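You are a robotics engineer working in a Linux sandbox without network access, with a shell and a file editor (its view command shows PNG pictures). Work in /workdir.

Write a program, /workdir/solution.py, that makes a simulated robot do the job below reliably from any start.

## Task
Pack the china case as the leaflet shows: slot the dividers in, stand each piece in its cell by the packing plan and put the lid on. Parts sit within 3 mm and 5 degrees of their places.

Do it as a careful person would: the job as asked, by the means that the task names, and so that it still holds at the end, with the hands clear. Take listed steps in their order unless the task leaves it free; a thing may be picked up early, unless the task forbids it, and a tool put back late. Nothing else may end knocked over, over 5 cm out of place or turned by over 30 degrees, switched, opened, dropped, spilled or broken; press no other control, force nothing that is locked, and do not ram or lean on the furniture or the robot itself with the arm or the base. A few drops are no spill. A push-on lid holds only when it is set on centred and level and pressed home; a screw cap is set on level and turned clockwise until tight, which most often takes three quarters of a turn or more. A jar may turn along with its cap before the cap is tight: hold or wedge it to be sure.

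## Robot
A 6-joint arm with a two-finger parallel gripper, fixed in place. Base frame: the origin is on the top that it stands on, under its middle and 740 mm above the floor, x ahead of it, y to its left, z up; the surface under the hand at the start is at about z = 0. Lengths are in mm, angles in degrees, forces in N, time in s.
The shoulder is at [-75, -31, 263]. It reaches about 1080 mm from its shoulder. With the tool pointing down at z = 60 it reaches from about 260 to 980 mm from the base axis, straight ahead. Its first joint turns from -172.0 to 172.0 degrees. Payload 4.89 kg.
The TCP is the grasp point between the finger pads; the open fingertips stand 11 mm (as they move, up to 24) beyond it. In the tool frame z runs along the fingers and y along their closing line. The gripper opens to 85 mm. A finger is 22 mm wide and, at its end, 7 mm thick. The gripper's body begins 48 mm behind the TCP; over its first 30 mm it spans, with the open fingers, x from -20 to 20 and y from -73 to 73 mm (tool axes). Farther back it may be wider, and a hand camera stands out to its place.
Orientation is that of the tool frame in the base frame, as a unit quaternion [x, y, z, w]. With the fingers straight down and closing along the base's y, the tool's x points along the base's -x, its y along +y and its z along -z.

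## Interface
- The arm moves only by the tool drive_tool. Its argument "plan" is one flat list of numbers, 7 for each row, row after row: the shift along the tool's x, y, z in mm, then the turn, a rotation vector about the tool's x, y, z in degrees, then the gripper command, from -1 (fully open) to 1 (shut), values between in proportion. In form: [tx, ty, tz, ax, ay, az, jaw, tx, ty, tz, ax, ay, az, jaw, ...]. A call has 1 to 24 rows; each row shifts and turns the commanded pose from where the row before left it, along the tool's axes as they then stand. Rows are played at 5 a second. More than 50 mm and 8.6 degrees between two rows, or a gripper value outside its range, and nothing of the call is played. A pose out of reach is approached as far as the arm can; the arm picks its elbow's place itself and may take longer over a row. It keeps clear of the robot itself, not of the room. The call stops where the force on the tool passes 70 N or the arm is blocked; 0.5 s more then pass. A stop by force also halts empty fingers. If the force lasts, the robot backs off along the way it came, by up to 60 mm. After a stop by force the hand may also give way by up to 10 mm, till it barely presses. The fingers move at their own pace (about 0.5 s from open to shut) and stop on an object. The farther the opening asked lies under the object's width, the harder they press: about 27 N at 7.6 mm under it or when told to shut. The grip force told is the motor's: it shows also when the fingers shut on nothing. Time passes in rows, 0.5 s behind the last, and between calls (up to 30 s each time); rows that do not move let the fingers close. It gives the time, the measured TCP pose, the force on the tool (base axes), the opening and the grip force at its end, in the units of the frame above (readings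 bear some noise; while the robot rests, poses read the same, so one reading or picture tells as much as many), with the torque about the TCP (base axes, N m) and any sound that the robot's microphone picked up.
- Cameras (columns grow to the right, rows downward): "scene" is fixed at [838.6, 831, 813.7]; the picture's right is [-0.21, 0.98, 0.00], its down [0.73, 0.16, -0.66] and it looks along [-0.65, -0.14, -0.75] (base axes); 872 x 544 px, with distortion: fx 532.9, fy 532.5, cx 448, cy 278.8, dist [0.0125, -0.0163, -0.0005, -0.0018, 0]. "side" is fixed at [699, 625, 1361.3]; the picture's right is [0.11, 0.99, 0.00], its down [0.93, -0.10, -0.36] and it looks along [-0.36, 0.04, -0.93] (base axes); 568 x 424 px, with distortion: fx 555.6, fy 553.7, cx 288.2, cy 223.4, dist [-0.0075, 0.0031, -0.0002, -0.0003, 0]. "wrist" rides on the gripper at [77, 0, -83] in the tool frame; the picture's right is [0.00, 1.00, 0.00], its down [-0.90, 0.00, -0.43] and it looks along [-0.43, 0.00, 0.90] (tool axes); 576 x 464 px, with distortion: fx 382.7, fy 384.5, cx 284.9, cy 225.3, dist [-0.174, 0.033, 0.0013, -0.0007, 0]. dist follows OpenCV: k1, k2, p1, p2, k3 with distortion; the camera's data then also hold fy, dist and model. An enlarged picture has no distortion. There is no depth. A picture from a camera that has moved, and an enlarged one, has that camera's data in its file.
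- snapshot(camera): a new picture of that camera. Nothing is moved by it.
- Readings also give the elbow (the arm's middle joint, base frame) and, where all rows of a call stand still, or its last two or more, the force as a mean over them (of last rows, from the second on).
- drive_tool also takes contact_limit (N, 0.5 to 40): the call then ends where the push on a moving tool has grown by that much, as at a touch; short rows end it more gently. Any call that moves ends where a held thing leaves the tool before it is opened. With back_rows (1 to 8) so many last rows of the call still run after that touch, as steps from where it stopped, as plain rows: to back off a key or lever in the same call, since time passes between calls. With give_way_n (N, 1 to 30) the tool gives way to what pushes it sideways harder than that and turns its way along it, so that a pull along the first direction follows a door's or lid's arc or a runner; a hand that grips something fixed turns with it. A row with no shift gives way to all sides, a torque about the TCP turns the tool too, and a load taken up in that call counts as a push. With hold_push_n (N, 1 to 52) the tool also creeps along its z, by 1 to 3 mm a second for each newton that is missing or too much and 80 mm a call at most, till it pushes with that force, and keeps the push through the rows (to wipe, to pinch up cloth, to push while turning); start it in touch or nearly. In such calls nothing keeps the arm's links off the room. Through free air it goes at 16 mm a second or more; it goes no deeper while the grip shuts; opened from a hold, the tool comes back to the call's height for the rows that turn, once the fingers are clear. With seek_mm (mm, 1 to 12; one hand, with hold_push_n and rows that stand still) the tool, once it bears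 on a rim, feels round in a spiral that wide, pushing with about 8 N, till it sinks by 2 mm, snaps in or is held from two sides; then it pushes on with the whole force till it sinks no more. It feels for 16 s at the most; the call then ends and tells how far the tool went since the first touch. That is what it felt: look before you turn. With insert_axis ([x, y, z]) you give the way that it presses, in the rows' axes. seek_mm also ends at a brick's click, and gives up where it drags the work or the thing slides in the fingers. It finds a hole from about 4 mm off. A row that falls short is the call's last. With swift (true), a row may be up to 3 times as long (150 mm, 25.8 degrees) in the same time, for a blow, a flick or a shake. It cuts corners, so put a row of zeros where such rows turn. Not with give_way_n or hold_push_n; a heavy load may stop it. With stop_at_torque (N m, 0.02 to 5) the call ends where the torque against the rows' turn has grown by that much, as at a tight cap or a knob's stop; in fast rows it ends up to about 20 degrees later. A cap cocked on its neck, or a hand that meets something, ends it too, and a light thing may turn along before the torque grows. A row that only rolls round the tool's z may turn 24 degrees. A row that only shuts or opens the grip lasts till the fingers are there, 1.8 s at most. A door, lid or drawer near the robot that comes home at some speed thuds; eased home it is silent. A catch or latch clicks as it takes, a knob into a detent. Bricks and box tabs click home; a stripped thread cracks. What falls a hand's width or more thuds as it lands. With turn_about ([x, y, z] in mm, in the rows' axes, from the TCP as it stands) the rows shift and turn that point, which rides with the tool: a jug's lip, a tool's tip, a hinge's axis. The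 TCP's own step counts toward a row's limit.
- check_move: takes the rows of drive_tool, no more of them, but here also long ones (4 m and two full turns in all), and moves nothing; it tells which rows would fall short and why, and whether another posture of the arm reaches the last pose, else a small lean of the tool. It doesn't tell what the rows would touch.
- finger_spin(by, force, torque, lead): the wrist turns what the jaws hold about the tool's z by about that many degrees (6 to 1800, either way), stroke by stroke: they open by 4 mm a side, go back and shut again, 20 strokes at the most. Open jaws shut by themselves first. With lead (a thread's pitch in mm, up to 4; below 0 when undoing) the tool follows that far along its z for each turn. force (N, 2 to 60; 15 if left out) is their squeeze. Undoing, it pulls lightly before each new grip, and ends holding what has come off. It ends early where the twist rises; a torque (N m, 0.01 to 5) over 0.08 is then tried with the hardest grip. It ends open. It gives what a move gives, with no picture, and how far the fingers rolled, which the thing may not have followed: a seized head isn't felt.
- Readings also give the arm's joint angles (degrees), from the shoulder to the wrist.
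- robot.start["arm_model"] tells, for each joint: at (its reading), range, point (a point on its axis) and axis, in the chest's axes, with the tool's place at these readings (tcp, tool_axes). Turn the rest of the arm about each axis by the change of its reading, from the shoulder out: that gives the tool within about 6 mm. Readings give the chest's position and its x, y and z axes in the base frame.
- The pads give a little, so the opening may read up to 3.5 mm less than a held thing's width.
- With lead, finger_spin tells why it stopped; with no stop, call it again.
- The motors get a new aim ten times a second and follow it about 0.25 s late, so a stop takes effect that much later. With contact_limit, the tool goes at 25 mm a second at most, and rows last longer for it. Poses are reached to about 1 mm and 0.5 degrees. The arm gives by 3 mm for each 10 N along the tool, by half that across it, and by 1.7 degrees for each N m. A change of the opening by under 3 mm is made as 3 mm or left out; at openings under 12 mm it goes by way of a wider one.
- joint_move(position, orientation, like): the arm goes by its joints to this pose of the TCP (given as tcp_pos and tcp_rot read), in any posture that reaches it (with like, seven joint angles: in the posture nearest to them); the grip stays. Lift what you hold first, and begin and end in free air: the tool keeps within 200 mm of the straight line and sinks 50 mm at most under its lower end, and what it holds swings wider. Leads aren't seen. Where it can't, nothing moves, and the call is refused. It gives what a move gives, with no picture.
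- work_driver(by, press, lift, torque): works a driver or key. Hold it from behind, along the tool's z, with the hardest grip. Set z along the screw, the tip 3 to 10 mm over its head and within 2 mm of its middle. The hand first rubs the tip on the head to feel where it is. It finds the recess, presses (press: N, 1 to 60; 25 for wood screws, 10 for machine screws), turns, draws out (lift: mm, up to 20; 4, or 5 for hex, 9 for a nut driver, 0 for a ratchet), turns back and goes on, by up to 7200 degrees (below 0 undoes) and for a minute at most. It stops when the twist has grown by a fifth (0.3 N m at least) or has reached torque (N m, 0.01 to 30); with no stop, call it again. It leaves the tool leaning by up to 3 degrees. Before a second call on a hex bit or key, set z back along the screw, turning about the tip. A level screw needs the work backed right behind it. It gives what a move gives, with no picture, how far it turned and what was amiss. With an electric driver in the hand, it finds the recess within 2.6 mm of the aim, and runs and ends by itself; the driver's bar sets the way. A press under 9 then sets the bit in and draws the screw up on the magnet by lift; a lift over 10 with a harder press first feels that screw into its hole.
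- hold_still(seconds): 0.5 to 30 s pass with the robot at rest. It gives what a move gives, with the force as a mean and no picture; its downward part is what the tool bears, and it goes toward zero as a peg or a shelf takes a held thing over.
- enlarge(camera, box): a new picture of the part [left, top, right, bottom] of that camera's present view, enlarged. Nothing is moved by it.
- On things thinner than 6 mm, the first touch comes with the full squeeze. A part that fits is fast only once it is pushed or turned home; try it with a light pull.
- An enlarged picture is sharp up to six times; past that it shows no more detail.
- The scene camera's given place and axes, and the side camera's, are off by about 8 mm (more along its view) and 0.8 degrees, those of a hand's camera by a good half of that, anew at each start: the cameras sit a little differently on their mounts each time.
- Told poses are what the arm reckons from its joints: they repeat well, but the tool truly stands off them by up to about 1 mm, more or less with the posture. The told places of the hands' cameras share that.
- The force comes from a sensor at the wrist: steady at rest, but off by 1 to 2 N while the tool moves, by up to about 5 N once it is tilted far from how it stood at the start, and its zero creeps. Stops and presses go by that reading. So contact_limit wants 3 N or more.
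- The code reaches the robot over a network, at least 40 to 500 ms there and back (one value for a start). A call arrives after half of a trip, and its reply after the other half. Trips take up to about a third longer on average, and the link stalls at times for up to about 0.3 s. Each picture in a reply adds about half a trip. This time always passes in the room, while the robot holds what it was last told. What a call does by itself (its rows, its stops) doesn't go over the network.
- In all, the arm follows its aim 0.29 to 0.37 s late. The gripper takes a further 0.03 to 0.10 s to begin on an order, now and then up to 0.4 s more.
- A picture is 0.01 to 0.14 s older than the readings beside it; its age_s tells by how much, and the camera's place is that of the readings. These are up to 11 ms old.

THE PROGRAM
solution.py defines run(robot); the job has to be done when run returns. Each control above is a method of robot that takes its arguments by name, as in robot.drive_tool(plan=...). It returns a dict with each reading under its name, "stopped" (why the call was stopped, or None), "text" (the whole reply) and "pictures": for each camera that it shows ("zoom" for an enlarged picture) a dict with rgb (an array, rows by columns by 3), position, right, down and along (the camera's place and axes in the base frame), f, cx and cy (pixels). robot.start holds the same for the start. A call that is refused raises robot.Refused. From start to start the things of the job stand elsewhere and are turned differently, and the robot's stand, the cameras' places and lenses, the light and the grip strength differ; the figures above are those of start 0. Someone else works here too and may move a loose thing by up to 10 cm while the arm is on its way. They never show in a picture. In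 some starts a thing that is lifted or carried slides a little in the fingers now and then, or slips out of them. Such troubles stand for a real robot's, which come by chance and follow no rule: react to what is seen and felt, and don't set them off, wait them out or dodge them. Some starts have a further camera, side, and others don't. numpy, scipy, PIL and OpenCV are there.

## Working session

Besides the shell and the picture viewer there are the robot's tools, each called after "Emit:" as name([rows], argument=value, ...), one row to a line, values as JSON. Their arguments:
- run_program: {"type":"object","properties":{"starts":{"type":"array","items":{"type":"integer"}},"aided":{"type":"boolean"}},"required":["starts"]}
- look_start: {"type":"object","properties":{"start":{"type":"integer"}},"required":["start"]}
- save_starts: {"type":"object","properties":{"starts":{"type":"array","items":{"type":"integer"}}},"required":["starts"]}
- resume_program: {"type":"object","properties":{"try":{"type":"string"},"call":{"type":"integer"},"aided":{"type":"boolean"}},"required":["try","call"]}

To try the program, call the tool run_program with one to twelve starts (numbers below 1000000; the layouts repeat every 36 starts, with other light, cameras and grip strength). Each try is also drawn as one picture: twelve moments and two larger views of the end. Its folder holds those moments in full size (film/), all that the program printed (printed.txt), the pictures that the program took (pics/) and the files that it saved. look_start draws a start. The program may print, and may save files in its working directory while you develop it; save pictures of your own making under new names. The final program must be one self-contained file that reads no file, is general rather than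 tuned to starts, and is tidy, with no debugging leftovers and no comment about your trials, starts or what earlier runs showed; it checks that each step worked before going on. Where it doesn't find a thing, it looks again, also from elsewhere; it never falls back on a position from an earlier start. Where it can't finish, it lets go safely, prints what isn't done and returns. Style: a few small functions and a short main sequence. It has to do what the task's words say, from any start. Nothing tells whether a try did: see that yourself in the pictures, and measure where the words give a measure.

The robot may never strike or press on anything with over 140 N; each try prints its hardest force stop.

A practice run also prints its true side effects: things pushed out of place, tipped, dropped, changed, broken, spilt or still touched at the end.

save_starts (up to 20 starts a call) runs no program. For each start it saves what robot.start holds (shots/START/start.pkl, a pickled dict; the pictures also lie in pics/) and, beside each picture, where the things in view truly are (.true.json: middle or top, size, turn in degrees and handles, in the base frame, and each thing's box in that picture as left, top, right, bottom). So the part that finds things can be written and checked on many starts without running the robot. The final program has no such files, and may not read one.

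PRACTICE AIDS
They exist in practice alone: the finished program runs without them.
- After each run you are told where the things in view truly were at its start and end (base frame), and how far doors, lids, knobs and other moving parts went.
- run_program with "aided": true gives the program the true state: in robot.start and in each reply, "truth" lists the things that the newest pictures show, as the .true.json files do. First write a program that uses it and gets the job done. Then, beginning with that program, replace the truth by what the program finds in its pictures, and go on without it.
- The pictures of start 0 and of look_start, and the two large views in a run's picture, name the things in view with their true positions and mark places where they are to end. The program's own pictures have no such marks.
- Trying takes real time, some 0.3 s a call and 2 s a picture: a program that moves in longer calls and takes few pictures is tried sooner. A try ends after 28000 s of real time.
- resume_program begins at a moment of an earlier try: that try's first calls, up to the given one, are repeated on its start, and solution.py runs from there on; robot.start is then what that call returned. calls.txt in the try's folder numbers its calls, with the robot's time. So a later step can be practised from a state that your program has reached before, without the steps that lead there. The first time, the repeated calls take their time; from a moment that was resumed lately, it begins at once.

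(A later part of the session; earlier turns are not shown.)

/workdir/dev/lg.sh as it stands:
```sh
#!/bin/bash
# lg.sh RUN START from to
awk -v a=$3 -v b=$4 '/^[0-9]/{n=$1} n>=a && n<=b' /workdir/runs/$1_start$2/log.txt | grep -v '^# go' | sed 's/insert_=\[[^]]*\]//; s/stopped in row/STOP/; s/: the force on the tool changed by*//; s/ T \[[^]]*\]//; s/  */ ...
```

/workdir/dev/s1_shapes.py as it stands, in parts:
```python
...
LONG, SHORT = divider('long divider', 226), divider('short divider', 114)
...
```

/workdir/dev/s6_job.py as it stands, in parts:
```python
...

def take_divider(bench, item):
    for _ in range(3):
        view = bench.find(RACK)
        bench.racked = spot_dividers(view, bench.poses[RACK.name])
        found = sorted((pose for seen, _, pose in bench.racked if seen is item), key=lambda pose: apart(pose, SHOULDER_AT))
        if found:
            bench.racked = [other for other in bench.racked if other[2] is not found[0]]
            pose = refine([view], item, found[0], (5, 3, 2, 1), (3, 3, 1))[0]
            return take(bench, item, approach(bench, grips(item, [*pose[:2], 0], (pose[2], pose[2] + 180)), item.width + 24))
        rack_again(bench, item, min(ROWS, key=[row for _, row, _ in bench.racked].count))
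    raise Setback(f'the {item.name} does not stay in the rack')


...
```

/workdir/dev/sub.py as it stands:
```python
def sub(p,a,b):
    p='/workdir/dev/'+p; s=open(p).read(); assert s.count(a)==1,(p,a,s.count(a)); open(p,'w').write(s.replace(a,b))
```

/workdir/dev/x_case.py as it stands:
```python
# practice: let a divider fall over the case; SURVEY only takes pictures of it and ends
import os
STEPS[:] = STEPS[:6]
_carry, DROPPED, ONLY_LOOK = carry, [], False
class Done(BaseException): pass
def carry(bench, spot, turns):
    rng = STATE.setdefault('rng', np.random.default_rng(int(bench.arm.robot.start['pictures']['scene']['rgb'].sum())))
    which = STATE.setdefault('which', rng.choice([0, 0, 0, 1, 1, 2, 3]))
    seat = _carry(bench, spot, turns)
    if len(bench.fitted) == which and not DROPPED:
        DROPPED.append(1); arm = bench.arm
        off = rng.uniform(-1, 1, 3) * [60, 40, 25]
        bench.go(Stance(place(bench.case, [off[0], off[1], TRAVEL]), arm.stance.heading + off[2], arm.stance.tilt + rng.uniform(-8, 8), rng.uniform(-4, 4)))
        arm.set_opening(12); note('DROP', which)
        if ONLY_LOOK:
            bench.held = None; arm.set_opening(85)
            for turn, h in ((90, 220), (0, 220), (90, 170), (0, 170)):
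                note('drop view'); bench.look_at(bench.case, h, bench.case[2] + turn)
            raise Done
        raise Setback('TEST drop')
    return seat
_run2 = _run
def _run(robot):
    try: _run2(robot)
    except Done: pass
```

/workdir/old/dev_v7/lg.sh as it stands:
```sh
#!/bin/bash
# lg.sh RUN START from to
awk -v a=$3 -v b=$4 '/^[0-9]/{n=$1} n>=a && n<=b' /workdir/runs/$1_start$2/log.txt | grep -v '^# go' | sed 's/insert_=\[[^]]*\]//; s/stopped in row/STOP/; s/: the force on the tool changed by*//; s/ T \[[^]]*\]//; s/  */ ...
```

View /workdir/v/a.png

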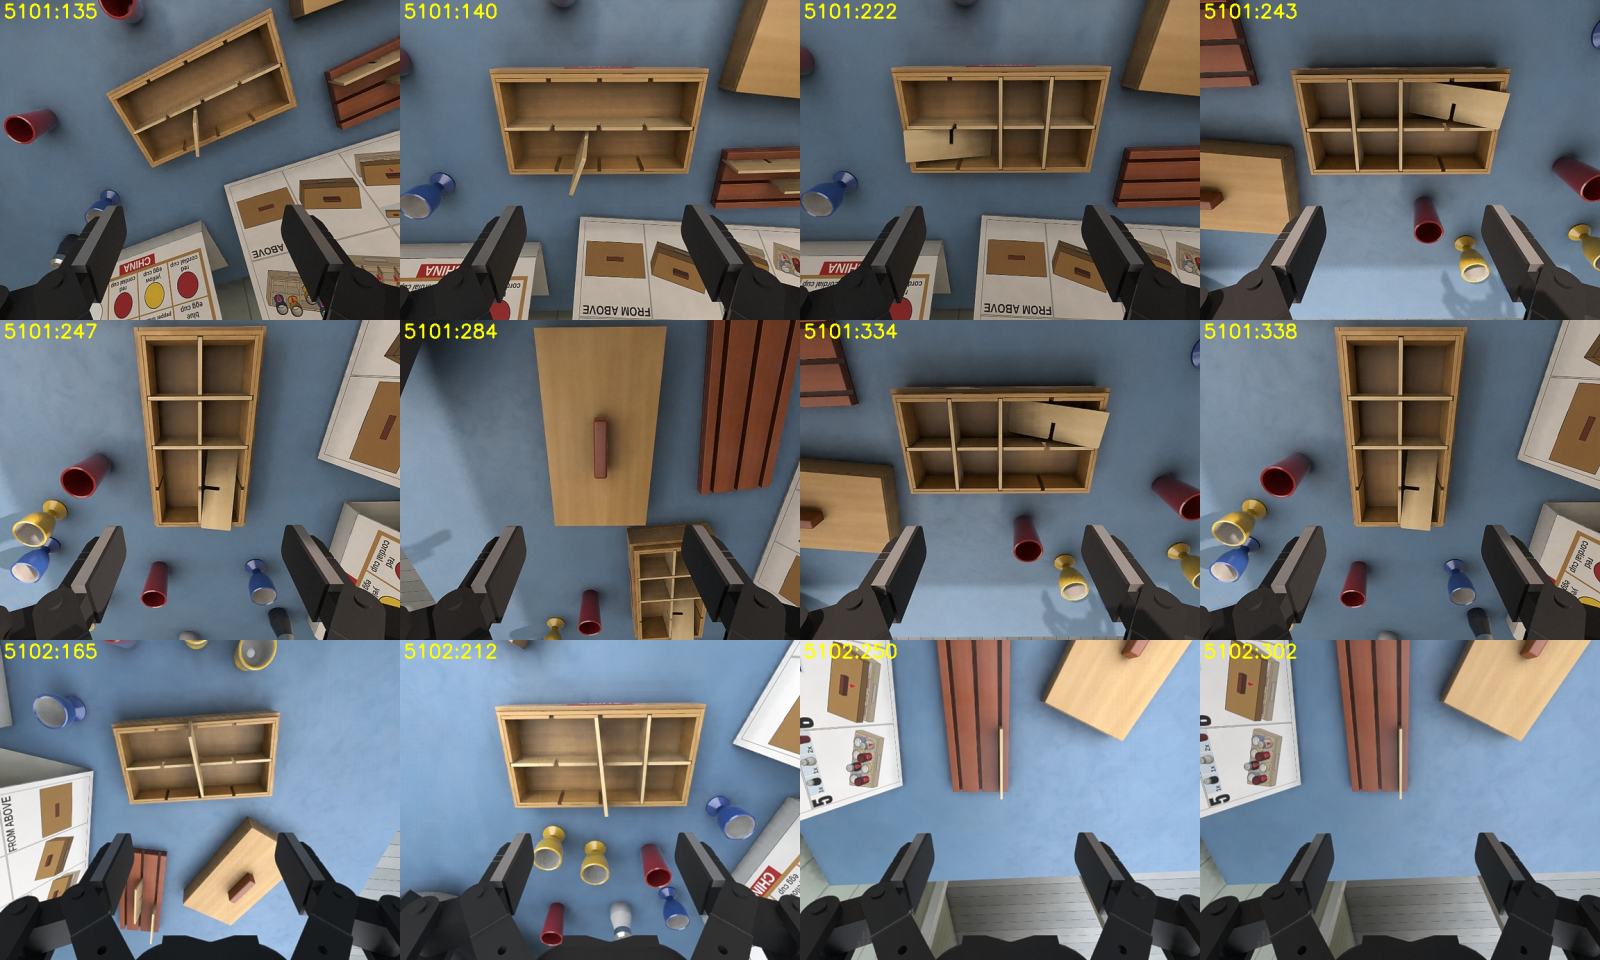

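```bash
cd /workdir && dev/lg.sh 048 5101 247 304 170; cat dev/s1_shapes.py
```

```text
247 pic wrist 
# on top 0.51 [0.85 0.81] [ 682.4 -249.3 308.8 31.6 4.7 -23.3]
# propped [ 682.4 -249.3 308.8 31.6 4.7 -23.3]
# WARN tight [-2.]
# approach [ 688. -257. 58.] [309. 23. 0.]
249 t290 r1 [ 616.8 -221.3 220.1] h-45.2 F [0.0, 0.7, -0.1] o 53.2 
251 t292 r4 [ 688.4 -257.3 170.4] h-51.1 F [-0.5, 0.1, 0.8] o 53.2 
252 t293 r2 [ 688.6 -256.5 107.9] h-51.6 F [-0.7, -0.1, 0.6] o 53.2 
254 t295 r1 [ 688.2 -257.1 102.8] h-51.0 F [-0.1, -0.2, 0.8] o 53.2 
255 t297 r10 contact=4 [ 688.9 -257.2 73.6] h-51.1 F [-0.5, -0.5, 1.7] o 53.2 STOP 9 
# SETBACK something is in the way at the short divider
256 t298 r1 [ 689. -257.1 73.6] h-51.1 F [0.1, -0.2, 1.0] o 67.2 
257 t300 r5 [ 687.8 -256.8 170.2] h-51.1 F [0.2, -0.4, 0.5] o 67.2 
258 t301 r1 [ 687.8 -256.9 169.9] h-51.1 F [-0.1, -0.4, 0.2] o 85.0 
261 t303 r4 [ 687.5 -257.1 279.9] h-51.1 F [0.0, 0.2, -0.3] o 85.0 
262 pic wrist 
263 t305 r1 [ 687.8 -256.9 280.3] h-51.1 F [-0.1, 0.6, 0.1] o 85.0 
266 t309 r12 [ 616.9 -221.1 219.7] h-135.3 F [0.3, 1.0, 0.3] o 85.0 
267 pic wrist 
# pin case [1.94 1.94 1.94] [ 616.5 -221.3 314.7]
268 t310 r1 [ 617. -221.2 219.7] h-135.2 F [0.2, 0.7, 0.2] o 85.0 
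271 t313 r10 [460.7 70.4 221. ] h-133.7 F [0.0, 0.7, 0.3] o 85.0 
272 pic wrist 
# pin rack [2.28 2.28 2.28] [459.3 68.6 316.4]
273 t315 r1 [461.1 70.2 221.2] h-133.7 F [0.4, 0.3, 0.1] o 85.0 
276 t317 r6 [346. -85.3 219.1] h-140.7 F [0.4, 0.6, 0.1] o 85.0 
277 pic wrist 
# pin lid [1.72 1.72 1.72] [346.6 -85.1 129. ]
280 pic wrist 
283 t322 r13 [346.3 -85.5 221.1] h-51.0 F [-0.4, 0.6, -0.2] o 85.0 
284 pic wrist 
# on top 0.0 [0.48 0.51] [269.4 -63. 128.9 37.7 -1.2 -0.2]
287 t326 r12 [ 616.4 -222.2 219.1] h-135.4 F [-0.3, 0.8, -0.2] o 85.0 
288 pic wrist 
291 t329 r13 [ 616.8 -221.9 220.2] h-45.2 F [-0.2, 0.7, -0.1] o 85.0 
292 pic wrist 
# on top 0.53 [0.79 0.8 ] [ 682. -248.7 308.8 33.5 4.4 -23.2]
# propped [ 682. -248.7 308.8 33.5 4.4 -23.2]
# WARN tight [-1.]
# approach [ 700. -271. 68.] [489. -23. -0.]
294 t331 r1 [ 616.8 -221.8 220.1] h-45.4 F [-0.1, 0.7, 0.2] o 53.2 
296 t337 r24 [ 690.2 -264.7 175.9] h109.6 F [-0.1, 0.1, 0.4] o 53.2 
297 t338 r3 [ 699.1 -269.8 170.4] h128.7 F [0.0, 0.3, 0.5] o 53.2 
298 t340 r2 [ 699.4 -270.8 117.8] h128.6 F [0.0, 0.3, 0.6] o 53.2 
300 t341 r1 [ 699.5 -270.6 112.8] h129.3 F [-0.2, 0.0, 0.6] o 53.2 
301 t344 r10 contact=4 [ 699.7 -270.3 73.4] h128.6 F [-0.3, 0.3, 1.5] o 53.2 STOP 10 
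# SETBACK something is in the way at the short divider
302 t345 r1 [ 699.6 -270.2 73.3] h128.6 F [-0.5, 0.4, 0.5] o 67.2 
303 t347 r5 [ 699.4 -270.7 169.7] h128.6 F [0.0, -0.1, 0.1] o 67.2 
304 t348 r1 [ 699.5 -270.7 169.5] h128.6 F [-0.1, -0.1, -0.2] o 85.0 
"""Pack the china case: dividers in, each piece into its cell by the plan, lid on.

Lengths are in mm, angles in degrees. A pose on the table is (x, y, yaw);
a thing that may lie propped up has (height, roll, pitch) as well.
"""
from collections import namedtuple
from itertools import chain

import cv2
import numpy as np
from scipy import ndimage
from scipy.optimize import least_squares, linear_sum_assignment
from scipy.spatial import cKDTree
from scipy.spatial.transform import Rotation


# ---------------------------------------------------------------- geometry

def spin(axis, angle):
    return Rotation.from_euler(axis, angle, degrees=True).as_matrix()


def wrap(angle, period=360):
    return (angle + period / 2) % period - period / 2


def place(pose, points):
    """Points of a thing's own frame, in the base frame."""
    x, y, yaw, height, roll, pitch = (*pose, 0, 0, 0)[:6]
    return np.asarray(points, float) @ spin('ZYX', (yaw, pitch, roll)).T + [x, y, height]


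def apart(a, b):
    return np.hypot(a[0] - b[0], a[1] - b[1])


def within(pose, spot, along, across):
    """Whether a spot lies in a rectangle about the pose."""
    return (abs(place((0, 0, -pose[2]), [*(spot[:2] - pose[:2]), 0])[:2]) < (along, across)).all()


def lattice(xs, ys, zs=(0,)):
    return np.array([(x, y, z) for x in xs for y in ys for z in zs], float)


def block(length, width, *heights):
    return lattice((-length / 2, length / 2), (-width / 2, width / 2), heights)


def border(length, width):
    """Points round a rectangle."""
    xs, ys = np.linspace(-length / 2, length / 2, 9), np.linspace(-width / 2, width / 2, 7)
    return np.vstack([lattice(xs, ys[[0, -1]]), lattice(xs[[0, -1]], ys[1:-1])])


def sheet(length, width, height):
    return lattice(*(np.linspace(-side / 2, side / 2, int(side / 8) + 1) for side in (length, width)), (height,))


def rings(*profile, count=32):
    """Points on circles (radius, height) round the upright axis."""
    a = np.linspace(0, 2 * np.pi, count, endpoint=False)
    return np.vstack([np.c_[r * np.cos(a), r * np.sin(a), np.full(count, z)] for r, z in profile])


def on_card(xs, ups, foot):
    """Points on the face of a card that leans back from its lower edge at height foot."""
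    return lattice(xs, ups) @ spin('x', 61).T + [0, 0, foot]


# ---------------------------------------------------------------- the things

# parts: convex point sets whose outlines show, the uppermost first.
# probes: (colour, weight, points, heights); a probe counts where the colour shows at all its heights.
# edge: the colour step from outside to inside of the outline. bulk: points that the hand keeps off.
# slack: how far its pose may be fitted.
Thing = namedtuple('Thing', 'name parts probes edge bulk slack', defaults=[(20, 20, 10)])
WARMER, BRIGHTER, YELLOWER = np.array([1., 0, -1]), np.array([.4, .5, .2]), np.array([.5, .6, -.5])

FLOOR, SHOULDER, RIM, PITCH = 8, 40, 50, 56
MOUTH = block(220, 108, RIM)
HANDLE = lattice((-24, -8, 8, 24), (0,))
WALLS = [('wood', 1, border(232, 120), (4, 38)), ('wood', -.7, border(266, 154), (4, 38))]
CASE = Thing('case', [np.vstack([block(246, 134, 0, SHOULDER), block(236.6, 124.6, RIM)])],
             WALLS + [('brown', -.6, HANDLE, (63,))], WARMER, sheet(246, 134, 46))
LID = Thing('lid', [block(246, 134, 42), block(246, 134, 0, 42)],
            [(c, .6 * w, p, z) for c, w, p, z in WALLS] + [('brown', .4, HANDLE, (63,))], WARMER,
            np.vstack([sheet(246, 134, 42), sheet(70, 16, 66)]))
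ROWS = (-35, 35, 0)  # the rack's grooves
RACK = Thing('rack', [block(260, 100, 0, 17)],
             [('warm', .6, border(246, 86), (3, 15)), ('warm', -.7, border(280, 120), (3, 15)),
              ('brown', .7, lattice(np.linspace(-120, 120, 9), (-45, -17, 17, 45)), (17,))], WARMER,
             sheet(260, 100, 17))


def card_probes(colour, weight, xs, ups, foot):
    rows = [on_card(xs, (up,), foot) for up in ups]
    return [(colour, weight / len(rows), row, (row[0, 2],)) for row in rows]


def card_bulk(width, length):
    """Points on a card, and on and in the wall that may be behind it."""
    return np.vstack([on_card(np.arange(-width / 2 - 10, width / 2 + 20, 15), np.arange(0, length + 20, 15), 0) - [0, 12, 0],
                      lattice(np.arange(-450, 451, 30), length / 2 + np.arange(40, 500, 45), np.arange(0, 700, 30))])


DISC_XS, DISC_UPS = 68.5 * np.arange(-1.5, 2), (83, 156)
PLAN = Thing('plan', [on_card((-150, 150), (0, 222), 31)],
             card_probes('vivid', .8, DISC_XS, DISC_UPS, 31) + card_probes('red', .3, (-36, 36), (19,), 31)
             + card_probes('white', .2, (-120, -70, 70, 120), (15,), 31)
             + card_probes('vivid', -1, DISC_XS, (50, 122), 31), BRIGHTER, card_bulk(300, 257) - [0, 15, 0])
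LEAFLET = Thing('leaflet', [on_card((-210, 210), (0, 302), 1)],
                card_probes('white', .6, (-200, -102, 0, 102, 200), (12, 140, 290), 1)
                + card_probes('warm', .4, (-150, -50, 50, 150), (65, 195), 1)
                + card_probes('white', -.5, (-228, 228), (30, 110, 190), 1)
                + card_probes('white', -.3, (-150, -50, 50, 150), (-18,), 1), BRIGHTER, card_bulk(420, 302))
SOLIDS = ((CASE, block(250, 138, 0, 66)), (LID, block(250, 138, 0, 46)), (RACK, block(264, 104, 0, 47)),
          *((card, np.vstack([card.parts[0], card.parts[0] * [1.3, 2.5, 0]])) for card in (PLAN, LEAFLET)))  # with their shade

# What the hand carries, with its x along the hand's heading. The pads close at pinch on width.
# slack: how far the outline in the fingers may be fitted (x, y, z, pitch).
# end: a point on the end that shows a lengthwise slide. bottom: points that keep off the things below.
Item = namedtuple('Item', 'name parts edge pinch width slack end bottom')


def divider(name, length):
    pinch = 83 - length / 2  # its rear end is then just behind the camera; it sags a little about the pads
    return Item(name, [block(length, 4, 47)], BRIGHTER, np.array([pinch, 0, 36]), 4, (.01, .3, .01, .01),
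                (-length / 2 - .02 * pinch, 0, 47), border(length, 4) + [0, 0, 5])


def piece(name, parts, width):
    return Item(name, parts, None, np.array([0, 0, 57]), width, (6, .5, 6, .01), None, rings((21, 0), (22, 30), count=8))


LONG, SHORT = divider('long divider', 226), divider('short divider', 114)
COVER = Item('lid', [block(246, 134, 42)], WARMER, np.array([0, 0, 58]), 16, (.01, .5, 6, 4),
             (34.4, 0, 65.4), border(246, 134))

EGG_CUP = [rings((19.7, 62)), rings((22.4, 62), (22, 48), (19.5, 34), (14, 24)), rings((19, 0), (19, 3))]
CORDIAL = [rings((18.5, 64)), rings((21.5, 64), (17.5, 0))]
SHAKER = [rings((11, 66)), rings((11, 66), (16.5, 61.2)), rings((16.3, 57), (16.3, 49.5)),
          rings((16.3, 49.5), (21.5, 21), (21, 0))]

# circles: those that show whole from above. ink: its colour on the plan, against the paper's.
Kind = namedtuple('Kind', 'item circles ink')
KINDS = {
    'yellow': Kind(piece('yellow egg cup', EGG_CUP, 45), ((19.7, 62), (22.4, 62)), (1, .85, .3)),
    'blue': Kind(piece('blue egg cup', EGG_CUP, 45), ((19.7, 62), (22.4, 62)), (.22, .38, .75)),
    'dark': Kind(piece('pepper shaker', SHAKER, 34), ((11, 66), (16.5, 61.2)), (.24, .24, .25)),
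    'white': Kind(piece('salt shaker', SHAKER, 34), ((11, 66), (16.5, 61.2)), (1.04, 1.04, 1.06)),
    'red': Kind(piece('cordial cup', CORDIAL, 43), ((18.5, 64), (21.5, 64)), (.75, .22, .23)),
}
CONTENTS = ('yellow', 'yellow', 'blue', 'blue', 'dark', 'white', 'red', 'red')  # in the leaflet's order
SHAKERS = ('dark', 'white')
Sighting = namedtuple('Sighting', 'score kind foot')

SLOPE = 3.5  # of a piece's axis when it lies on its side


def on_its_side(kind):
    """A fallen piece with its top towards +x, as a thing to find and as an item to take."""
    item = KINDS[kind].item
    *parts, pinch = (part @ spin('y', 90 - SLOPE).T + [-32, 0, 19] for part in (*item.parts, item.pinch))
    parts = parts[:1:-1] if kind in SHAKERS else parts[1:]
    body = lattice((-24, -14, -4) if kind in SHAKERS else (2, 12, 22), (-12, 0, 12))
    probes = [(kind, .6, body, (24,)), ('table', .5, border(92, 70), (20,)),
              ('table', -.5, lattice(range(-28, 29, 8), (0,)), (24,))]
    return (Thing('fallen ' + item.name, parts, probes, None, None),
            item._replace(pinch=pinch + [1, 0, 0], width=item.width + 1, bottom=pinch + border(120, 44) - [0, 0, 22]))


def lying_flat(item, notches):
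    """A fallen divider with its upper edge towards +y, as a thing to find and as an item to take."""
    length = np.ptp(item.bottom[:, 0])
    face, around = border(length - 12, 30), border(length + 16, 58)
    probes = [('tan', .7, face, (4,)), ('tan', -.6, around, (2,)), ('tan', -.2, notches, (4,)),
              ('table', -.3, face, (4,)), ('table', .3, around, (2,))]
    return (Thing('fallen ' + item.name, [block(length, 42, 0, 4)], probes, YELLOWER, None, (20, 20, 10, 15, 8, 6)),
            item._replace(pinch=np.array([0, 0, 10]), width=42, bottom=border(length, 42)))


FALLEN = {LONG.name: lying_flat(LONG, lattice((-PITCH, 0, PITCH), (7, 12, 17))),
          SHORT.name: lying_flat(SHORT, lattice((0,), (-7, -12, -17))), **{kind: on_its_side(kind) for kind in KINDS}}
```

```bash
cd /workdir && cat dev/s2_vision.py
```

```text
# ---------------------------------------------------------------- seeing

def colour_masks(rgb):
    """Where each colour shows, judged against the blue of the table so that the light cancels."""
    logs = np.log(rgb + 8)
    warmth = logs @ np.float32([.5, .5, -1])
    lit = logs.mean(2) > np.log(45)
    table = lit & (warmth <= min(np.percentile(warmth, 45), -.08))
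    logs = logs - (np.median(logs[table], 0) if table.sum() > 200 else np.log(np.float32([105, 135, 170])))
    a, b, light = logs[..., 0] - logs[..., 1], logs @ np.float32([.5, .5, -1]), logs.mean(2)
    red, warm = a > .2 + np.maximum(b, .1), b > .5
    masks = dict(
        warm=warm & ~red, red=red, blue=b < -.17,
        yellow=warm & (a < .13 + .27 * b),
        wood=warm & (a > .13 + .27 * b) & (a < .27 + .39 * b),
        brown=(warm & (a > .27 + .39 * b) | (b > .25) & (a > .05 + .72 * b)) & ~red,  # glossy, it turns pink
        white=(b > .14) & ~warm & (abs(a - .72 * b) < .1) & (light > -.5),
        dark=(light < -.6) & (abs(b - .1) < .3) & ~red,
        table=(abs(a) < .11) & (abs(b) < .14))
    masks['warm'] |= masks['brown']
    masks['tan'] = (b > .28) & (light > -.45) & ~red & ~masks['brown']
    masks['vivid'] = masks['yellow'] | masks['blue'] | masks['dark'] | red
    return {name: mask.astype(np.float32) for name, mask in masks.items()}


class View:
    """A picture without distortion; mount is its camera's error (shift, turn) in the camera's axes."""

    def __init__(self, picture, mount):
        self.rgb = cv2.GaussianBlur(picture['rgb'].astype(np.float32), (0, 0), .7)
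        self.masks = colour_masks(self.rgb)
        self.f, self.middle = picture['f'], np.array([picture['cx'], picture['cy']])
        self.told_place = np.array(picture['position'], float)
        self.told_axes = np.array([picture['right'], picture['down'], picture['along']], float).T
        self.mount = mount

    def frame(self, mount=None):
        mount = self.mount if mount is None else mount
        return (self.told_place + self.told_axes @ mount[:3],
                self.told_axes @ Rotation.from_rotvec(mount[3:], degrees=True).as_matrix())

    def pixels(self, points, mount=None):
        origin, axes = self.frame(mount)
        seen = (points - origin) @ axes
        return seen[..., :2] / np.maximum(seen[..., 2:], 1e-3) * self.f + self.middle

    def inside(self, pixels, margin=3):
        return ((pixels > margin) & (pixels < np.array(self.rgb.shape[1::-1]) - 1 - margin)).all(-1)

    def sample(self, image, points):
        pixels = np.clip(self.pixels(points), -9, 9999).astype(np.float32)
        return cv2.remap(image, pixels.reshape(-1, *pixels.shape[-2:]), None, cv2.INTER_LINEAR)

    def share(self, colour, points):
        return float(self.sample(self.masks[colour], points).mean())

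    def hide(self, solid):
        """Take it for bare table where this convex set of points shows."""
        pixels = self.pixels(solid)
        if abs(pixels).max() < 1e5:
            for colour, mask in self.masks.items():
                cv2.fillConvexPoly(mask, cv2.convexHull(pixels.astype(np.int32)), int(colour == 'table'))

    def scale(self, point):
        """Pixels per mm near a point."""
        return self.f / np.linalg.norm(point - self.frame()[0])


def ground(centre, span, step, z=0):
    ticks = step * np.arange(-int(span / step), int(span / step) + 1)
    xs, ys = np.meshgrid(centre[0] + ticks, centre[1] + ticks, indexing='ij')
    return np.dstack([xs, ys, np.full(xs.shape, z)])


def search(view, thing, centre, span, yaws, step=6, height=0):
    """The score and pose at which a thing's colours fit the view best, within span of centre."""
    pad = int(max(np.hypot(p[:, 0], p[:, 1]).max() for _, _, p, _ in thing.probes) / step) + 2
    grid = ground(centre, span + pad * step, step, height)
    size = len(grid) - 2 * pad
    maps = [np.min([view.sample(view.masks[colour], grid + [0, 0, z]) for z in heights], 0) * weight / len(points)
            for colour, weight, points, heights in thing.probes]
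    best, too_far = (-np.inf, None), np.linalg.norm(ground((0, 0), span, step), axis=2) > span + step
    for yaw in yaws:
        score = np.float32(-1) * too_far
        for plane, (_, _, points, _) in zip(maps, thing.probes):
            for i, j, _ in np.rint(place((0, 0, yaw), points) / step).astype(int) + pad:
                score += plane[i:i + size, j:j + size]
        score = cv2.GaussianBlur(score, (0, 0), .6)
        i, j = np.unravel_index(score.argmax(), score.shape)
        if score[i, j] > best[0]:
            best = (float(score[i, j]), np.array([*grid[i + pad, j + pad, :2], yaw]))
    return best


def outline(view, parts, mount):
    """Samples along the visible outline: corner indices and fractions, pixels and outward normals."""
    found, nearer, first = [], [], 0
    for part in parts:
        corners = np.clip(view.pixels(part, mount), -5000, 5000)
        hull = cv2.convexHull(corners.astype(np.float32), returnPoints=False)[:, 0]
        starts, ends = corners[hull], corners[np.roll(hull, -1)]
        lengths = np.linalg.norm(ends - starts, axis=1) + 1e-9
        normals = (ends - starts)[:, ::-1] * [1, -1] / lengths[:, None]
        run = np.arange(1, lengths.sum(), 4)
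        side = np.searchsorted(np.cumsum(lengths), run).clip(0, len(hull) - 1)
        along = 1 - (np.cumsum(lengths)[side] - run) / lengths[side]
        pixels = starts[side] + along[:, None] * (ends - starts)[side]
        shown = view.inside(pixels)
        for on_edge, outward in nearer:
            shown &= (pixels @ outward.T - (on_edge * outward).sum(1)).max(1) > 1.5
        found.append(np.c_[first + hull[side], first + np.roll(hull, -1)[side], along, pixels, normals[side]][shown])
        nearer.append((starts, normals))
        first += len(part)
    found = np.vstack(found)
    return found[:, 0].astype(int), found[:, 1].astype(int), found[:, 2:3], found[:, 3:5], found[:, 5:]


def edge_offsets(view, pixels, normals, reach, edge):
    """How far along each normal the clearest colour step lies, and whether there is one."""
    steps = np.arange(-reach - 1.5, reach + 1.6, .5)
    lines = pixels[:, None] + normals[:, None] * steps[:, None]
    profile = np.mean([cv2.remap(view.rgb, (lines + side * normals[:, None, ::-1] * [1, -1]).astype(np.float32), None,
                                 cv2.INTER_LINEAR, borderMode=cv2.BORDER_REPLICATE) for side in (-1.3, 0, 1.3)], 0)
    change = profile[:, :-2] - profile[:, 2:]
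    slope = np.linalg.norm(change, axis=2) if edge is None else change @ edge
    left, mid, right = slope[:, :-2], slope[:, 1:-1], slope[:, 2:]
    peaks = np.where((mid > left) & (mid >= right), np.minimum(mid, 25) / (1 + (steps[2:-2] / reach) ** 2), 0)
    at = (np.arange(len(pixels)), peaks.argmax(1))
    shift = .25 * (left[at] - right[at]) / np.minimum(left[at] - 2 * mid[at] + right[at], -1e-6)
    return steps[2:-2][at[1]] + shift.clip(-.5, .5), (peaks[at] > 0) & (mid[at] > 5)


def fit(views, shape, edge, guess, slack, reaches):
    """Fit an outline to the views. shape(values) gives the parts and the camera's mount (None: as known).

    Gives the values, how unsure each is, and for each view the share of the outline that was met.
    """
    guess, slack = np.append(guess, 0.), np.append(slack, .05)  # the last value: edges seem shifted by the blur
    values = guess
    for reach in reaches:
        parts, mount = shape(values[:-1])
        aims = []
        for view in views:
            i, j, along, pixels, normals = outline(view, parts, mount)
            if len(i) < 12:
                return values[:-1], slack[:-1], np.zeros(len(views))
            scale = view.scale(parts[0].mean(0))
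            offsets, seen = edge_offsets(view, pixels, normals, max(reach * scale, 1.5), edge)
            aims.append((i[seen], j[seen], along[seen], normals[seen], ((pixels * normals).sum(1) + offsets)[seen], len(i)))

        def misses(tried):
            parts, mount = shape(tried[:-1])
            corners = [view.pixels(np.vstack(parts), mount) for view in views]
            return [((c[i] + along * (c[j] - c[i])) * normals).sum(1) + .6 * np.tanh(tried[-1] / .6) - aim
                    for c, (i, j, along, normals, aim, _) in zip(corners, aims)]

        result = least_squares(lambda tried: np.concatenate([*misses(tried), (tried - guess) / slack]), values,
                               loss='cauchy', f_scale=max(reach * scale / 4, .4), x_scale=slack, max_nfev=15)
        values = result.x
    doubt = np.sqrt(np.diag(np.linalg.inv(result.jac.T @ result.jac + np.diag(.01 / slack ** 2))))
    met = [np.sum(abs(miss) < max(.9, .5 * scale)) / aim[-1] for miss, aim in zip(misses(values), aims)]
    return values[:-1], doubt[:-1], np.array(met)


def refine(views, thing, pose, reaches=(12, 8, 4, 2, 1), slack=None):
    """Fit the pose of a thing on the table."""
    slack = slack or thing.slack
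    return fit(views, lambda p: ([place(p, part) for part in thing.parts], None), thing.edge,
               (*pose, 0, 0, 0)[:len(slack)], slack, reaches)


def traced(view, part):
    """The share of a part's outline along which the view shows an edge."""
    *_, pixels, normals = outline(view, [part], None)
    return edge_offsets(view, pixels, normals, max(1.5 * view.scale(part[0]), 1.2), None)[1].mean() if len(pixels) else 0


def divider_shift(view, end, axes):
    """How far along axes' x a divider's rear end lies from where it was expected; 0 if no end shows."""
    shifts = np.arange(-22, 22, .25)
    points = end + lattice(shifts, (-3.9, -3.4, -.7, .7, 3.4, 3.9)) @ axes.T
    lanes = np.log(view.sample(view.rgb, points) + 8).reshape(len(shifts), 3, 2, 3).mean(2)

    def differs(steps):
        return np.linalg.norm(steps - .8 * steps.mean(-1, keepdims=True), axis=-1)

    contrast = differs(lanes[:, ::2] - lanes[:, 1:2]).min(1)
    foreign = differs(lanes[:, 1] - np.median(lanes[shifts > 12, 1], 0))
    shown = np.minimum(contrast / (foreign + .03) / 1.5, 1) * view.inside(view.pixels(end + shifts[:, None] * axes[:, 0]), 0)
    shift = shifts[np.cumsum(.5 - shown).argmax()]
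    lens = (view.frame()[0] - end) @ axes  # from behind, the outline ends at the lower corner
    return shift + max(shift - lens[0], 0) * 42 / lens[2] if abs(shift) < 14 else 0


def handle_shift(view, end, axes):
    """How far along axes' x the dark handle's front end lies from where it was expected."""
    shifts = np.arange(-14, 14, .2)
    light = view.sample(view.rgb, end + lattice(shifts, (-3, 0, 3)) @ axes.T)[0, :, 1].reshape(-1, 3).mean(1)
    return shifts[ndimage.gaussian_filter1d(light, 3, order=1).argmax()]


def in_fingers(view, item, pinch, axes):
    """How a held item has slid (x, y, z) and pitched from its grip at pinch, and the share of its outline met."""
    def placed(points, values):
        return pinch + ((points - item.pinch) @ spin('y', values[3]).T + values[:3]) @ axes.T

    fits = [fit([view], lambda values: ([placed(part, values) for part in item.parts], None), item.edge,
                np.multiply(item.slack, start), item.slack, (4, 2.5, 1.5, .8, .5))
            for start in ((0, 0, 0, 0), (-1, 0, 0, 0), (1, 0, 0, 0), (0, 0, -1, 0))]
    values, _, met = max(fits, key=lambda found: found[2][0])
    if item.end:
        shift = handle_shift if item is COVER else divider_shift
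        values[0] += shift(view, placed(item.end, values), axes @ spin('y', values[3]))
    return values * [1, 0, 1, 1], met[0]  # the fingers keep it in their middle


def colour_match(view, thing, pose):
    return sum(weight * view.share(colour, place(pose, points) + [0, 0, heights[-1]])
               for colour, weight, points, heights in thing.probes)


def pin_down(view, thing, guess):
    """The pose of a thing near guess, and whether the view leaves no doubt of it."""
    searches = ((12, 4), (150, 180 if thing.bulk is None else 40))
    starts = [search(view, thing, guess, span, guess[2] + np.arange(-turn, turn + 1, 4))[1] for span, turn in searches]
    options = []
    for start in (*starts, starts[1] + [0, 0, 180]):
        pose, doubt, met = refine([view], thing, start)
        mistaken = (thing is CASE or thing is LID) and (traced(view, place(pose, MOUTH)) > .4) != (thing is CASE)
        options.append((colour_match(view, thing, pose) + met[0] - mistaken - (doubt[:3].max() > 2), pose))
    quality, pose = max(options, key=lambda option: option[0])
    note('pin', thing.name, np.round([o[0] for o in options], 2), pose.round(1))
    return pose, quality > (1.25 if thing.bulk is None else 1.1)


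def spot_on_top(views, thing, box):
    """The pose of a divider that has fallen flat on the case or lid, level or sloping; None if none shows there."""
    for view in views:  # its wood is yellower than theirs
        hue = cv2.GaussianBlur(np.log(view.rgb + 8) @ np.float32([.9, -1.1, .2]), (0, 0), 1)
        view.masks['tan'] *= hue < np.median(view.sample(hue, place(box, border(230, 118)) + [0, 0, RIM])) - .025
    thing = thing._replace(probes=[probe for probe in thing.probes if probe[0] == 'tan'])
    guess = search(views[0], thing, box, 130, range(0, 180, 4), 4, SHOULDER)[1]
    pose, _, met = refine(views, thing, (*guess, SHOULDER + 4), (12, 12, 8, 4, 2, 1))
    colours, pose = max(((np.mean([colour_match(view, thing, way) for view in views]), way)
                         for way in (pose, pose * [1, 1, 1, 1, -1, -1] + [0, 0, 180, 0, 0, 0])), key=lambda found: found[0])
    note('on top', round(colours, 2), met.round(2), pose.round(1))
    return pose if colours + met.mean() > 1.1 else None


def stands_still(view, case):
    """Whether this view, even of a part, shows the case where it was."""
    pose, _, met = refine([view], CASE, case, (3, 2, 1), (.5, .5, .15))
    note('still', (pose - case).round(2), met.round(2))
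    return met[0] > .35 and apart(pose, case) < 2.5


def calibrate(views, case):
    """The case's pose and the wrist camera's mount, from views of the case from all round."""
    values, _, met = fit(views, lambda v: ([place(v[:3], CASE.parts[0])], v[3:]), CASE.edge,
                         [*case, *views[0].mount], (20, 20, 10, 8, 8, 8, 1, 1, 1), (16, 12, 8, 4, 2, 1, 1))
    return values[:3], values[3:], met


def align(view, case):
    """Set a fixed camera's mount right by the case's known pose. True if that worked."""
    fits = [fit([view], lambda mount: ([place(case, CASE.parts[0])], mount), CASE.edge, (0, 0, 0, *turn),
                (8, 8, 8, 1, 1, 1), (12, 8, 4, 2)) for turn in lattice(*[np.linspace(-1.6, 1.6, 5)] * 2)]
    mount, _, met = max(fits, key=lambda found: found[2][0] - .03 * np.linalg.norm(found[0][3:]))
    view.mount[:] = mount if met[0] > .78 else 0
    return met[0] > .78


def label_share(views, case):
    """How much of the label shows on the case's -y side, in the views from that side."""
    label = place(case, lattice(np.linspace(-32, 32, 17), (-67,), np.linspace(12, 28, 5)))
    outward = -spin('z', case[2])[:, 1]
    return max((view.share('red', label) for view in views if (view.frame()[0] - label[0]) @ outward > 60), default=0)


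def roundness(view, circles, grid):
    """At each point of the grid, how well the edges follow these circles about it (up to 1)."""
    step, total = grid[1, 0, 0] - grid[0, 0, 0], 0
    for radius, height in circles:
        plane = view.sample(view.rgb, grid + [0, 0, height])
        gy, gx = (cv2.Sobel(plane, -1, *order) / 8 for order in ((1, 0), (0, 1)))
        strength = (gx ** 2 + gy ** 2).sum(2) + 12
        ticks = np.arange(-int(radius / step) - 2, int(radius / step) + 3)
        spots = ticks[:, None] + 1j * ticks
        ring = np.exp(-(abs(spots) - radius / step) ** 2)
        ring = ring / ring.sum() * np.exp(2j * np.angle(spots))
        total += (cv2.filter2D((gx ** 2 - gy ** 2).sum(2) / strength, -1, ring.real)
                  + cv2.filter2D(2 * (gx * gy).sum(2) / strength, -1, ring.imag))
    return total / len(circles)


def colouring(view, kind, foot):
    """How well the colours of something round that stands at foot suit this kind of piece (up to 1)."""
    towards = view.frame()[0] - foot
    front = spin('z', np.degrees(np.arctan2(towards[1], towards[0])))
    flank = rings((21, 20), (21, 30), (19, 38)) if kind in SHAKERS else rings((21.3, 62), (21.5, 52))
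    flank = flank[(flank[:, 0] > 12) | (flank[:, 2] > 60)] @ front.T + foot
    mouth = rings((6, 62), (14, 62)) + foot
    if kind == 'red':
        return view.share('red', np.vstack([flank, mouth]))
    if kind in ('yellow', 'blue'):
        return min(2 * view.share(kind, flank), 1 - view.share(kind, mouth))
    plain = 1 - 2 * sum(view.share(c, np.vstack([flank, rings((21, 61)) + foot])) for c in ('blue', 'yellow', 'red'))
    body, near = view.sample(view.rgb, flank), view.sample(view.rgb, rings((32, 20), (42, 20)) + foot)
    paler = np.log((np.median(body[..., 0]) + 8) / (np.percentile(near[..., 0], 35) + 8))
    pale = np.clip(view.share('white', flank) + paler + .3, 0, 1)
    return min(plain, pale if kind == 'white' else 1 - pale)


def lookalikes(view, kind, foot):
    """The kinds that this view cannot tell from this one: from straight above, a shaker's cap hides its colour."""
    lens = view.frame()[0] - foot
    return SHAKERS if kind in SHAKERS and np.hypot(*lens[:2]) < .12 * lens[2] else (kind,)


def refine_piece(view, kind, foot):
    """Where a piece stands exactly, and the share of its outline that was met."""
    parts = KINDS[kind].item.parts[:None if foot[2] == 0 else 2]
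    spot, _, met = fit([view], lambda p: ([part + [*p, foot[2]] for part in parts], None), None, foot[:2], (5, 5), (2, 1.2, .8))
    return np.array([*spot, foot[2]]), met[0]


def spot_pieces(view, centre, span, least=1.5):
    """Sightings of the pieces that stand round centre, and at its height."""
    grid, found = ground(centre, span, 1.6, centre[2]), []
    shown = view.inside(view.pixels(grid + [0, 0, 62]), 10)
    for circles in dict.fromkeys(kind.circles for kind in KINDS.values()):
        score = roundness(view, circles, grid) * shown
        for i, j in np.argwhere((score > .4) & (score == cv2.dilate(score, np.ones((9, 9))))):
            suits, kind = max((colouring(view, kind, grid[i, j]), kind) for kind in KINDS if KINDS[kind].circles == circles)
            if suits > .45:
                foot, met = refine_piece(view, kind, grid[i, j])
                found.append(Sighting(score[i, j] + .3 * suits + met, kind, foot))
    return distinct(sighting for sighting in found if sighting.score > least)


def distinct(sightings):
    """Of sightings at the same place the surest, and these in order."""
    kept = []
    for sighting in sorted(sightings, key=lambda sighting: -sighting.score):
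        if all(apart(sighting.foot, other.foot) > 36 for other in kept):
            kept.append(sighting)
    return kept


def piece_in_cell(view, kind, middle):
    """Where a piece of this kind stands in the cell with this middle, or None."""
    grid = ground(middle, 40, 1, FLOOR)
    score = roundness(view, KINDS[kind].circles, grid)[33:-33, 33:-33]
    foot, met = refine_piece(view, kind, grid[33:-33, 33:-33].reshape(-1, 3)[score.argmax()])
    note('sits', (foot - middle)[:2].round(1), kind, round(float(score.max()), 2), round(met, 2))
    return foot if score.max() + met > 1.25 else None


def spot_dividers(view, rack):
    """The dividers that stand in the rack, as (item, row, pose)."""
    found, along = [], np.arange(-170, 171.)
    for row in ROWS:
        lanes = place(rack, lattice(along, row + np.arange(-13, 14), (47,))).reshape(len(along), -1, 3)
        light = ndimage.uniform_filter(np.log(view.sample(view.rgb, lanes)[..., :2] + 8), (3, 2, 1))
        ridge = np.minimum(*((light[:, 4:-4] - beside).max(2) for beside in (light[:, :-8], light[:, 8:])))
        ridge = (ridge * (view.sample(view.masks['tan'], lanes)[:, 4:-4] > .5)).max(1)
        strips = ndimage.label(ndimage.binary_closing(ndimage.median_filter(ridge, 7) > .1, np.ones(13)))[0]
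        for strip, in ndimage.find_objects(strips):
            for item in (LONG, SHORT):
                if abs(len(along[strip]) - np.ptp(item.bottom[:, 0])) < 16:
                    found.append((item, row, np.array([*place(rack, [along[strip].mean(), row, 0])[:2], rack[2]])))
    return found


def read_plan(view, card):
    """Each kind of piece with the middle of its cell, the label being towards -y; None if the card isn't clear."""
    face = view.sample(view.rgb, place(card, on_card(np.linspace(-140, 140, 20), np.linspace(10, 210, 15), 31)))[0]
    paper = np.median(face[face.sum(1) >= np.median(face.sum(1))], 0)
    cells, unlike = [], []
    for up, across in zip(DISC_UPS, (-.5, .5)):
        for x, along in zip(DISC_XS, np.arange(-1.5, 2)):
            disc = place(card, on_card(x + np.linspace(-8, 8, 5), up + np.linspace(-8, 8, 5), 31))
            ink = np.median(view.sample(view.rgb, disc)[0], 0) / paper
            cells.append((PITCH * along, PITCH * across))
            unlike.append([np.linalg.norm(ink - KINDS[kind].ink) for kind in CONTENTS])
    kinds, chosen = linear_sum_assignment(np.transpose(unlike))
    if np.array(unlike)[chosen, kinds].max() < .28:
        return [(CONTENTS[kind], cells[cell]) for kind, cell in zip(kinds, chosen)]
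```

```bash
cd /workdir && cat dev/s3_arm.py; cat dev/build.sh
```

```text
# ---------------------------------------------------------------- moving

SHOULDER_AT = np.array([60., 0, 263])
STAND = sheet(280, 356, 100) + [15, -42, 0]
ABOVE_ALL, TRAVEL = 330, 170  # heights of the TCP
STRETCH, ROLL = 806, 176  # the most for the arm and for its last joint
PAD, TIP = 12, 24  # beyond the TCP: where the pads take hold, and the shut fingers' ends
OPEN_HAND = [block(150, 100, -250, -60) + [35, 0, 0], *(block(30, 36, -50, 15) + [0, y, 0] for y in (-58, 58))]

# The fingers point down; the camera faces along heading; tilt swings the fingers that way, lean to its left.
Stance = namedtuple('Stance', 'position heading tilt lean', defaults=[0, 0])
DOWNWARD = np.diag([-1., 1, -1])


def attitude(stance):
    return spin('ZYX', (stance.heading, -stance.tilt, stance.lean)) @ DOWNWARD


def lifted(stance, by):
    return stance._replace(position=stance.position + [0, 0, by])


def descent(stance):
    return [lifted(stance, by) for by in (0, 12, 24, 36)]


def at_height(stance, height):
    return lifted(stance, height - stance.position[2])


def turn_between(a, b):
    return abs(wrap(np.subtract(a[1:], b[1:]))).max()


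def alike(a, b):
    return apart(a.position, b.position) < 8 and turn_between(a, b) < 9


def grip_stance(pinch, *angles):
    """The stance at which the pads close on this point."""
    return Stance(pinch - PAD * attitude(Stance(pinch, *angles))[:, 2], *angles)


def posture(stance):
    """The first and last joint's angles, the arm's stretch and the middles of the wrist housings."""
    axes = attitude(stance)
    centre = stance.position - 242 * axes[:, 2]
    out = centre - SHOULDER_AT
    swing = np.degrees(np.arctan2(out[1], out[0]) - np.arcsin(min(134 / np.hypot(out[0], out[1]), 1)))
    across = spin('z', swing)[:, 1]
    link = np.cross(axes[:, 2], across)
    link /= np.linalg.norm(link)
    roll = np.degrees(np.arctan2(np.cross(-link, axes[:, 0]) @ axes[:, 2], -link @ axes[:, 0]))
    inner = centre - 100 * link - 134 * across
    ahead = (inner - SHOULDER_AT) @ spin('z', swing)[:, 0]
    stretch = np.hypot(ahead, inner[2] - SHOULDER_AT[2]) * np.sign(ahead)
    return swing, roll, stretch, np.array([centre, centre - 100 * link, inner])


def in_reach(stance):
    _, roll, stretch, _ = posture(stance)
    return abs(roll) < ROLL and 170 < stretch < STRETCH


def hand(opening):
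    """Balls (x, y, z, radius in the tool's frame) that cover the fingers, the gripper and its camera."""
    half = opening / 2
    balls = [(x, side * (half + 4), z, 6) for x in (-6, 6) for side in (-1, 1) for z in (16, 0)]
    balls += [ball for side in (-1, 1) for ball in ((0, side * (half + 14), -28, 14), (0, side * 52, -63, 23))]
    return np.array(balls + [(0, 0, -95, 42), (0, 0, -150, 45), (72, 0, -103, 36)], float)


def drawn_in(stance):
    """The stance, moved towards the shoulder as far as the arm is too short for it."""
    while posture(stance)[2] > STRETCH + 4:
        stance = stance._replace(position=stance.position - (stance.position - SHOULDER_AT) * [.001, .001, 0])
    return stance


def line(start, end, step):
    """Stances along a straight way, turning the way round that the last joint allows."""
    swings = [posture(stance)[0] for stance in (start, end)]
    ends = np.array([[*s.position, swing + wrap(s.heading - swing), s.tilt, s.lean] for s, swing in zip((start, end), swings)])
    way = ends[1] - ends[0]
    count = int(max(np.linalg.norm(way[:3]) / step, abs(way[3:]).sum() / 7.5)) + 1
    return [drawn_in(Stance(p[:3], *p[3:])) for p in np.linspace(*ends, count + 1)[1:]]


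def along(corners, step):
    return [stance for start, end in zip(corners, corners[1:]) for stance in line(start, end, step)]


def kept_out(stance, radius):
    """The stance, moved at least this far out from the shoulder, with the last joint as it was."""
    out = (stance.position - SHOULDER_AT) * [1, 1, 0]
    moved = stance._replace(position=stance.position + out * max(radius / np.linalg.norm(out) - 1, 0))
    return moved._replace(heading=stance.heading + posture(moved)[0] - posture(stance)[0])


def route(start, end, height, radius):
    """The corners of a way: up, on to this height and radius, across, and down again."""
    up, down = ([s, at_height(s, max(s.position[2], TRAVEL)), kept_out(at_height(s, max(s.position[2], height)), radius)]
                for s in (start, end))
    return [drawn_in(corner) for corner in up + down[::-1]]


def roomy(options, room, wanted, least):
    """The options that have the room wanted, in their order; then the others, the roomiest first."""
    tight = []
    for option in options:
        gap = room(option)
        if gap >= wanted:
            yield option
        elif gap > least:
            tight.append((gap, option))
    note('WARN tight', np.round(sorted(gap for gap, _ in tight)[-1:]))
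    yield from (option for _, option in sorted(tight, key=lambda found: -found[0]))


class Setback(Exception):
    """A step did not work out; it may be tried again."""


def require(condition, otherwise):
    if not condition:
        raise Setback(otherwise)


class Arm:
    def __init__(self, robot):
        self.robot, self.reading = robot, robot.start
        self.jaw, self.mounts = -1., {camera: np.zeros(6) for camera in robot.start['pictures']}

    @property
    def position(self):
        return np.array(self.reading['tcp_pos'], float)

    @property
    def axes(self):
        return Rotation.from_quat(self.reading['tcp_rot']).as_matrix()

    @property
    def stance(self):
        return Stance(self.position, *Rotation.from_matrix(self.axes @ DOWNWARD).as_euler('ZYX', degrees=True) * [1, -1, 1])

    def rows(self, poses):
        rows, at, axes = [], self.position, self.axes
        for position, new_axes in poses:
            turn = Rotation.from_matrix(axes.T @ new_axes).as_rotvec(degrees=True)
            rows.append([*axes.T @ (position - at), *turn, self.jaw])
            at, axes = position, new_axes
        return rows

    def can_pass(self, corners):
        """Whether the arm's joints and the robot's own body let the tool go by these corners."""
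        way = along(corners, 36)
        way = way[::-(len(way) // 24 + 1)][::-1]
        try:
            reply = self.robot.check_move(plan=np.ravel(self.rows((s.position, attitude(s)) for s in way)).tolist())
        except self.robot.Refused:
            return False
        return 'fall short' not in reply['text']

    def follow(self, poses, **options):
        """Drive through poses (position, axes). True if nothing stopped the tool."""
        rows = self.rows(poses)
        for first in range(0, len(rows), 24):
            try:
                self.reading = self.robot.drive_tool(plan=np.ravel(rows[first:first + 24]).tolist(), **options)
            except self.robot.Refused as refusal:
                raise Setback(f'a move was refused: {refusal}')
            if self.reading['stopped']:
                return False
        return True

    def travel(self, stances, **options):
        """Drive through stances. True if the tool got to the last."""
        return (self.follow([(s.position, attitude(s)) for s in stances], **options)
                and np.linalg.norm(self.position - stances[-1].position) < 8)

    def move(self, stance, step=36, **options):
        return self.travel(line(self.stance, stance, step), **options)

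    def feel_down(self, stance, step=5, force=4):
        """Go down gently to the stance or to the first touch. Gives the height that is left over."""
        self.move(stance, step, contact_limit=force)
        return self.position[2] - stance.position[2]

    def settle(self, stance):
        """The joints stick within half a degree: twice the same swing onto the stance cancels that."""
        axes = attitude(stance)
        aside = (stance.position + [3, 3, 8], axes @ Rotation.from_rotvec([1.5, 1.5, 2], degrees=True).as_matrix())
        for _ in range(2):
            self.follow([aside, (stance.position, axes)])

    def wiggle(self, size, stance):
        """Feel about with a light push, along, across and by turning."""
        here, beats = self.position, np.linspace(0, 2 * np.pi, 25)[1:]
        way = [Stance(here + place((0, 0, stance.heading), [size * np.sin(t), size * np.sin(3 * t), 0]),
                      stance.heading + .4 * size * np.sin(2 * t), stance.tilt) for t in beats]
        self.travel(way, hold_push_n=3.5, insert_axis=(self.axes.T @ [0, 0, -1]).tolist())

    def set_opening(self, width):
        self.jaw = float(np.clip(1 - width / 42.5, -1, 1))
        self.follow([(self.position, self.axes)])

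    def grip(self, least=0):
        """Shut the fingers, no further than this. True if something is between them."""
        self.set_opening(least)
        return self.reading['opening'] > least + 1.5

    def look(self, camera='wrist'):
        height, width = self.robot.start['pictures'][camera]['rgb'].shape[:2]
        picture = self.robot.enlarge(camera=camera, box=[0, 0, width, height])['pictures']['zoom']
        return View(picture, self.mounts[camera])
#!/bin/bash
cd /workdir
if [ "$1" = dbg ]; then cat dev/s[1-9]_*.py dev/dbg.py $2 > solution.py; else cat dev/s[1-9]_*.py | grep -v '^ *note(' > solution.py; fi
python3 -m py_compile solution.py && wc -l solution.py
```

```bash
cd /workdir && cat > /tmp/e1.py <<'EOF'
exec(open('/workdir/dev/sub.py').read())
sub('s6_job.py', '''def take_divider(bench, item):
    for _ in range(3):
''', '''def take_divider(bench, item):
    """Take a divider from the rack. One that is missing there may lie in the way, so every other try fetches it first."""
    wanted = 4 - len(bench.fitted) if item is SHORT and bench.setbacks % 2 else 1
    for _ in range(3):
''')
sub('s6_job.py', '''        if found:
            bench.racked = [other''', '''        if len(found) >= wanted:
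            bench.racked = [other''')
EOF
python3 /tmp/e1.py; cat dev/x_piece.py; echo ------; cat dev/x_div.py; dev/build.sh dbg dev/x_case.py
```

```text
# practice: let each piece fall over where it stands
STEPS[:] = STEPS[:2] + [STEPS[i] for i in (6, 7, 8, 9, 10, 12, 13)]
_take, DROPPED = take, {}
def take(bench, item, stance, **k):
    if not any(item is x.item for x in KINDS.values()) or k or DROPPED.get(len(bench.packed)): return _take(bench, item, stance, **k)
    DROPPED[len(bench.packed)] = 1; arm = bench.arm
    _take(bench, item, stance)
    rng = np.random.default_rng(int(abs(stance.position[0])))
    opts = [grip_stance(stance.position * [1, 1, 0] + [*rng.uniform(-50, 50, 2), z], stance.heading + rng.uniform(-180, 180), stance.tilt + t) for z in (55, 70, 90) for _ in range(30) for t in (-55, 55) if abs(stance.tilt + t) < 78]
    bench.held = None
    bench.go(bench.choose(opts, 75, 14)); arm.set_opening(75)
    raise Setback('TEST drop')
_claim = Bench.claim_piece
def claim(self, kind):
    if DROPPED.get(len(self.packed)) == 1:
        DROPPED[len(self.packed)] = 2; return None
    return _claim(self, kind)
Bench.claim_piece = claim
_require = require
def require(c, why):
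    if 'overlooked' not in why: _require(c, why)
------
# practice: let the long and one short divider fall on the table
STEPS[:] = STEPS[:6]
_take, DROPPED = take, set()
def take(bench, item, stance, **k):
    _take(bench, item, stance, **k)
    if (item is LONG or item is SHORT) and item.name not in DROPPED:
        DROPPED.add(item.name); arm = bench.arm; ob = bench.obstacles()
        spots = bench.bare_spots(); spot = max(spots[:40], key=lambda s: min(ob.query(s + [0, 0, 30])[0], 130) - apart(s, arm.position) / 30)
        bench.go(Stance(spot + [0, 0, TRAVEL], stance.heading + 25, 0, 12)); arm.move(at_height(arm.stance, 90)); arm.set_opening(20)
        raise Setback('TEST drop')
1541 solution.py
```

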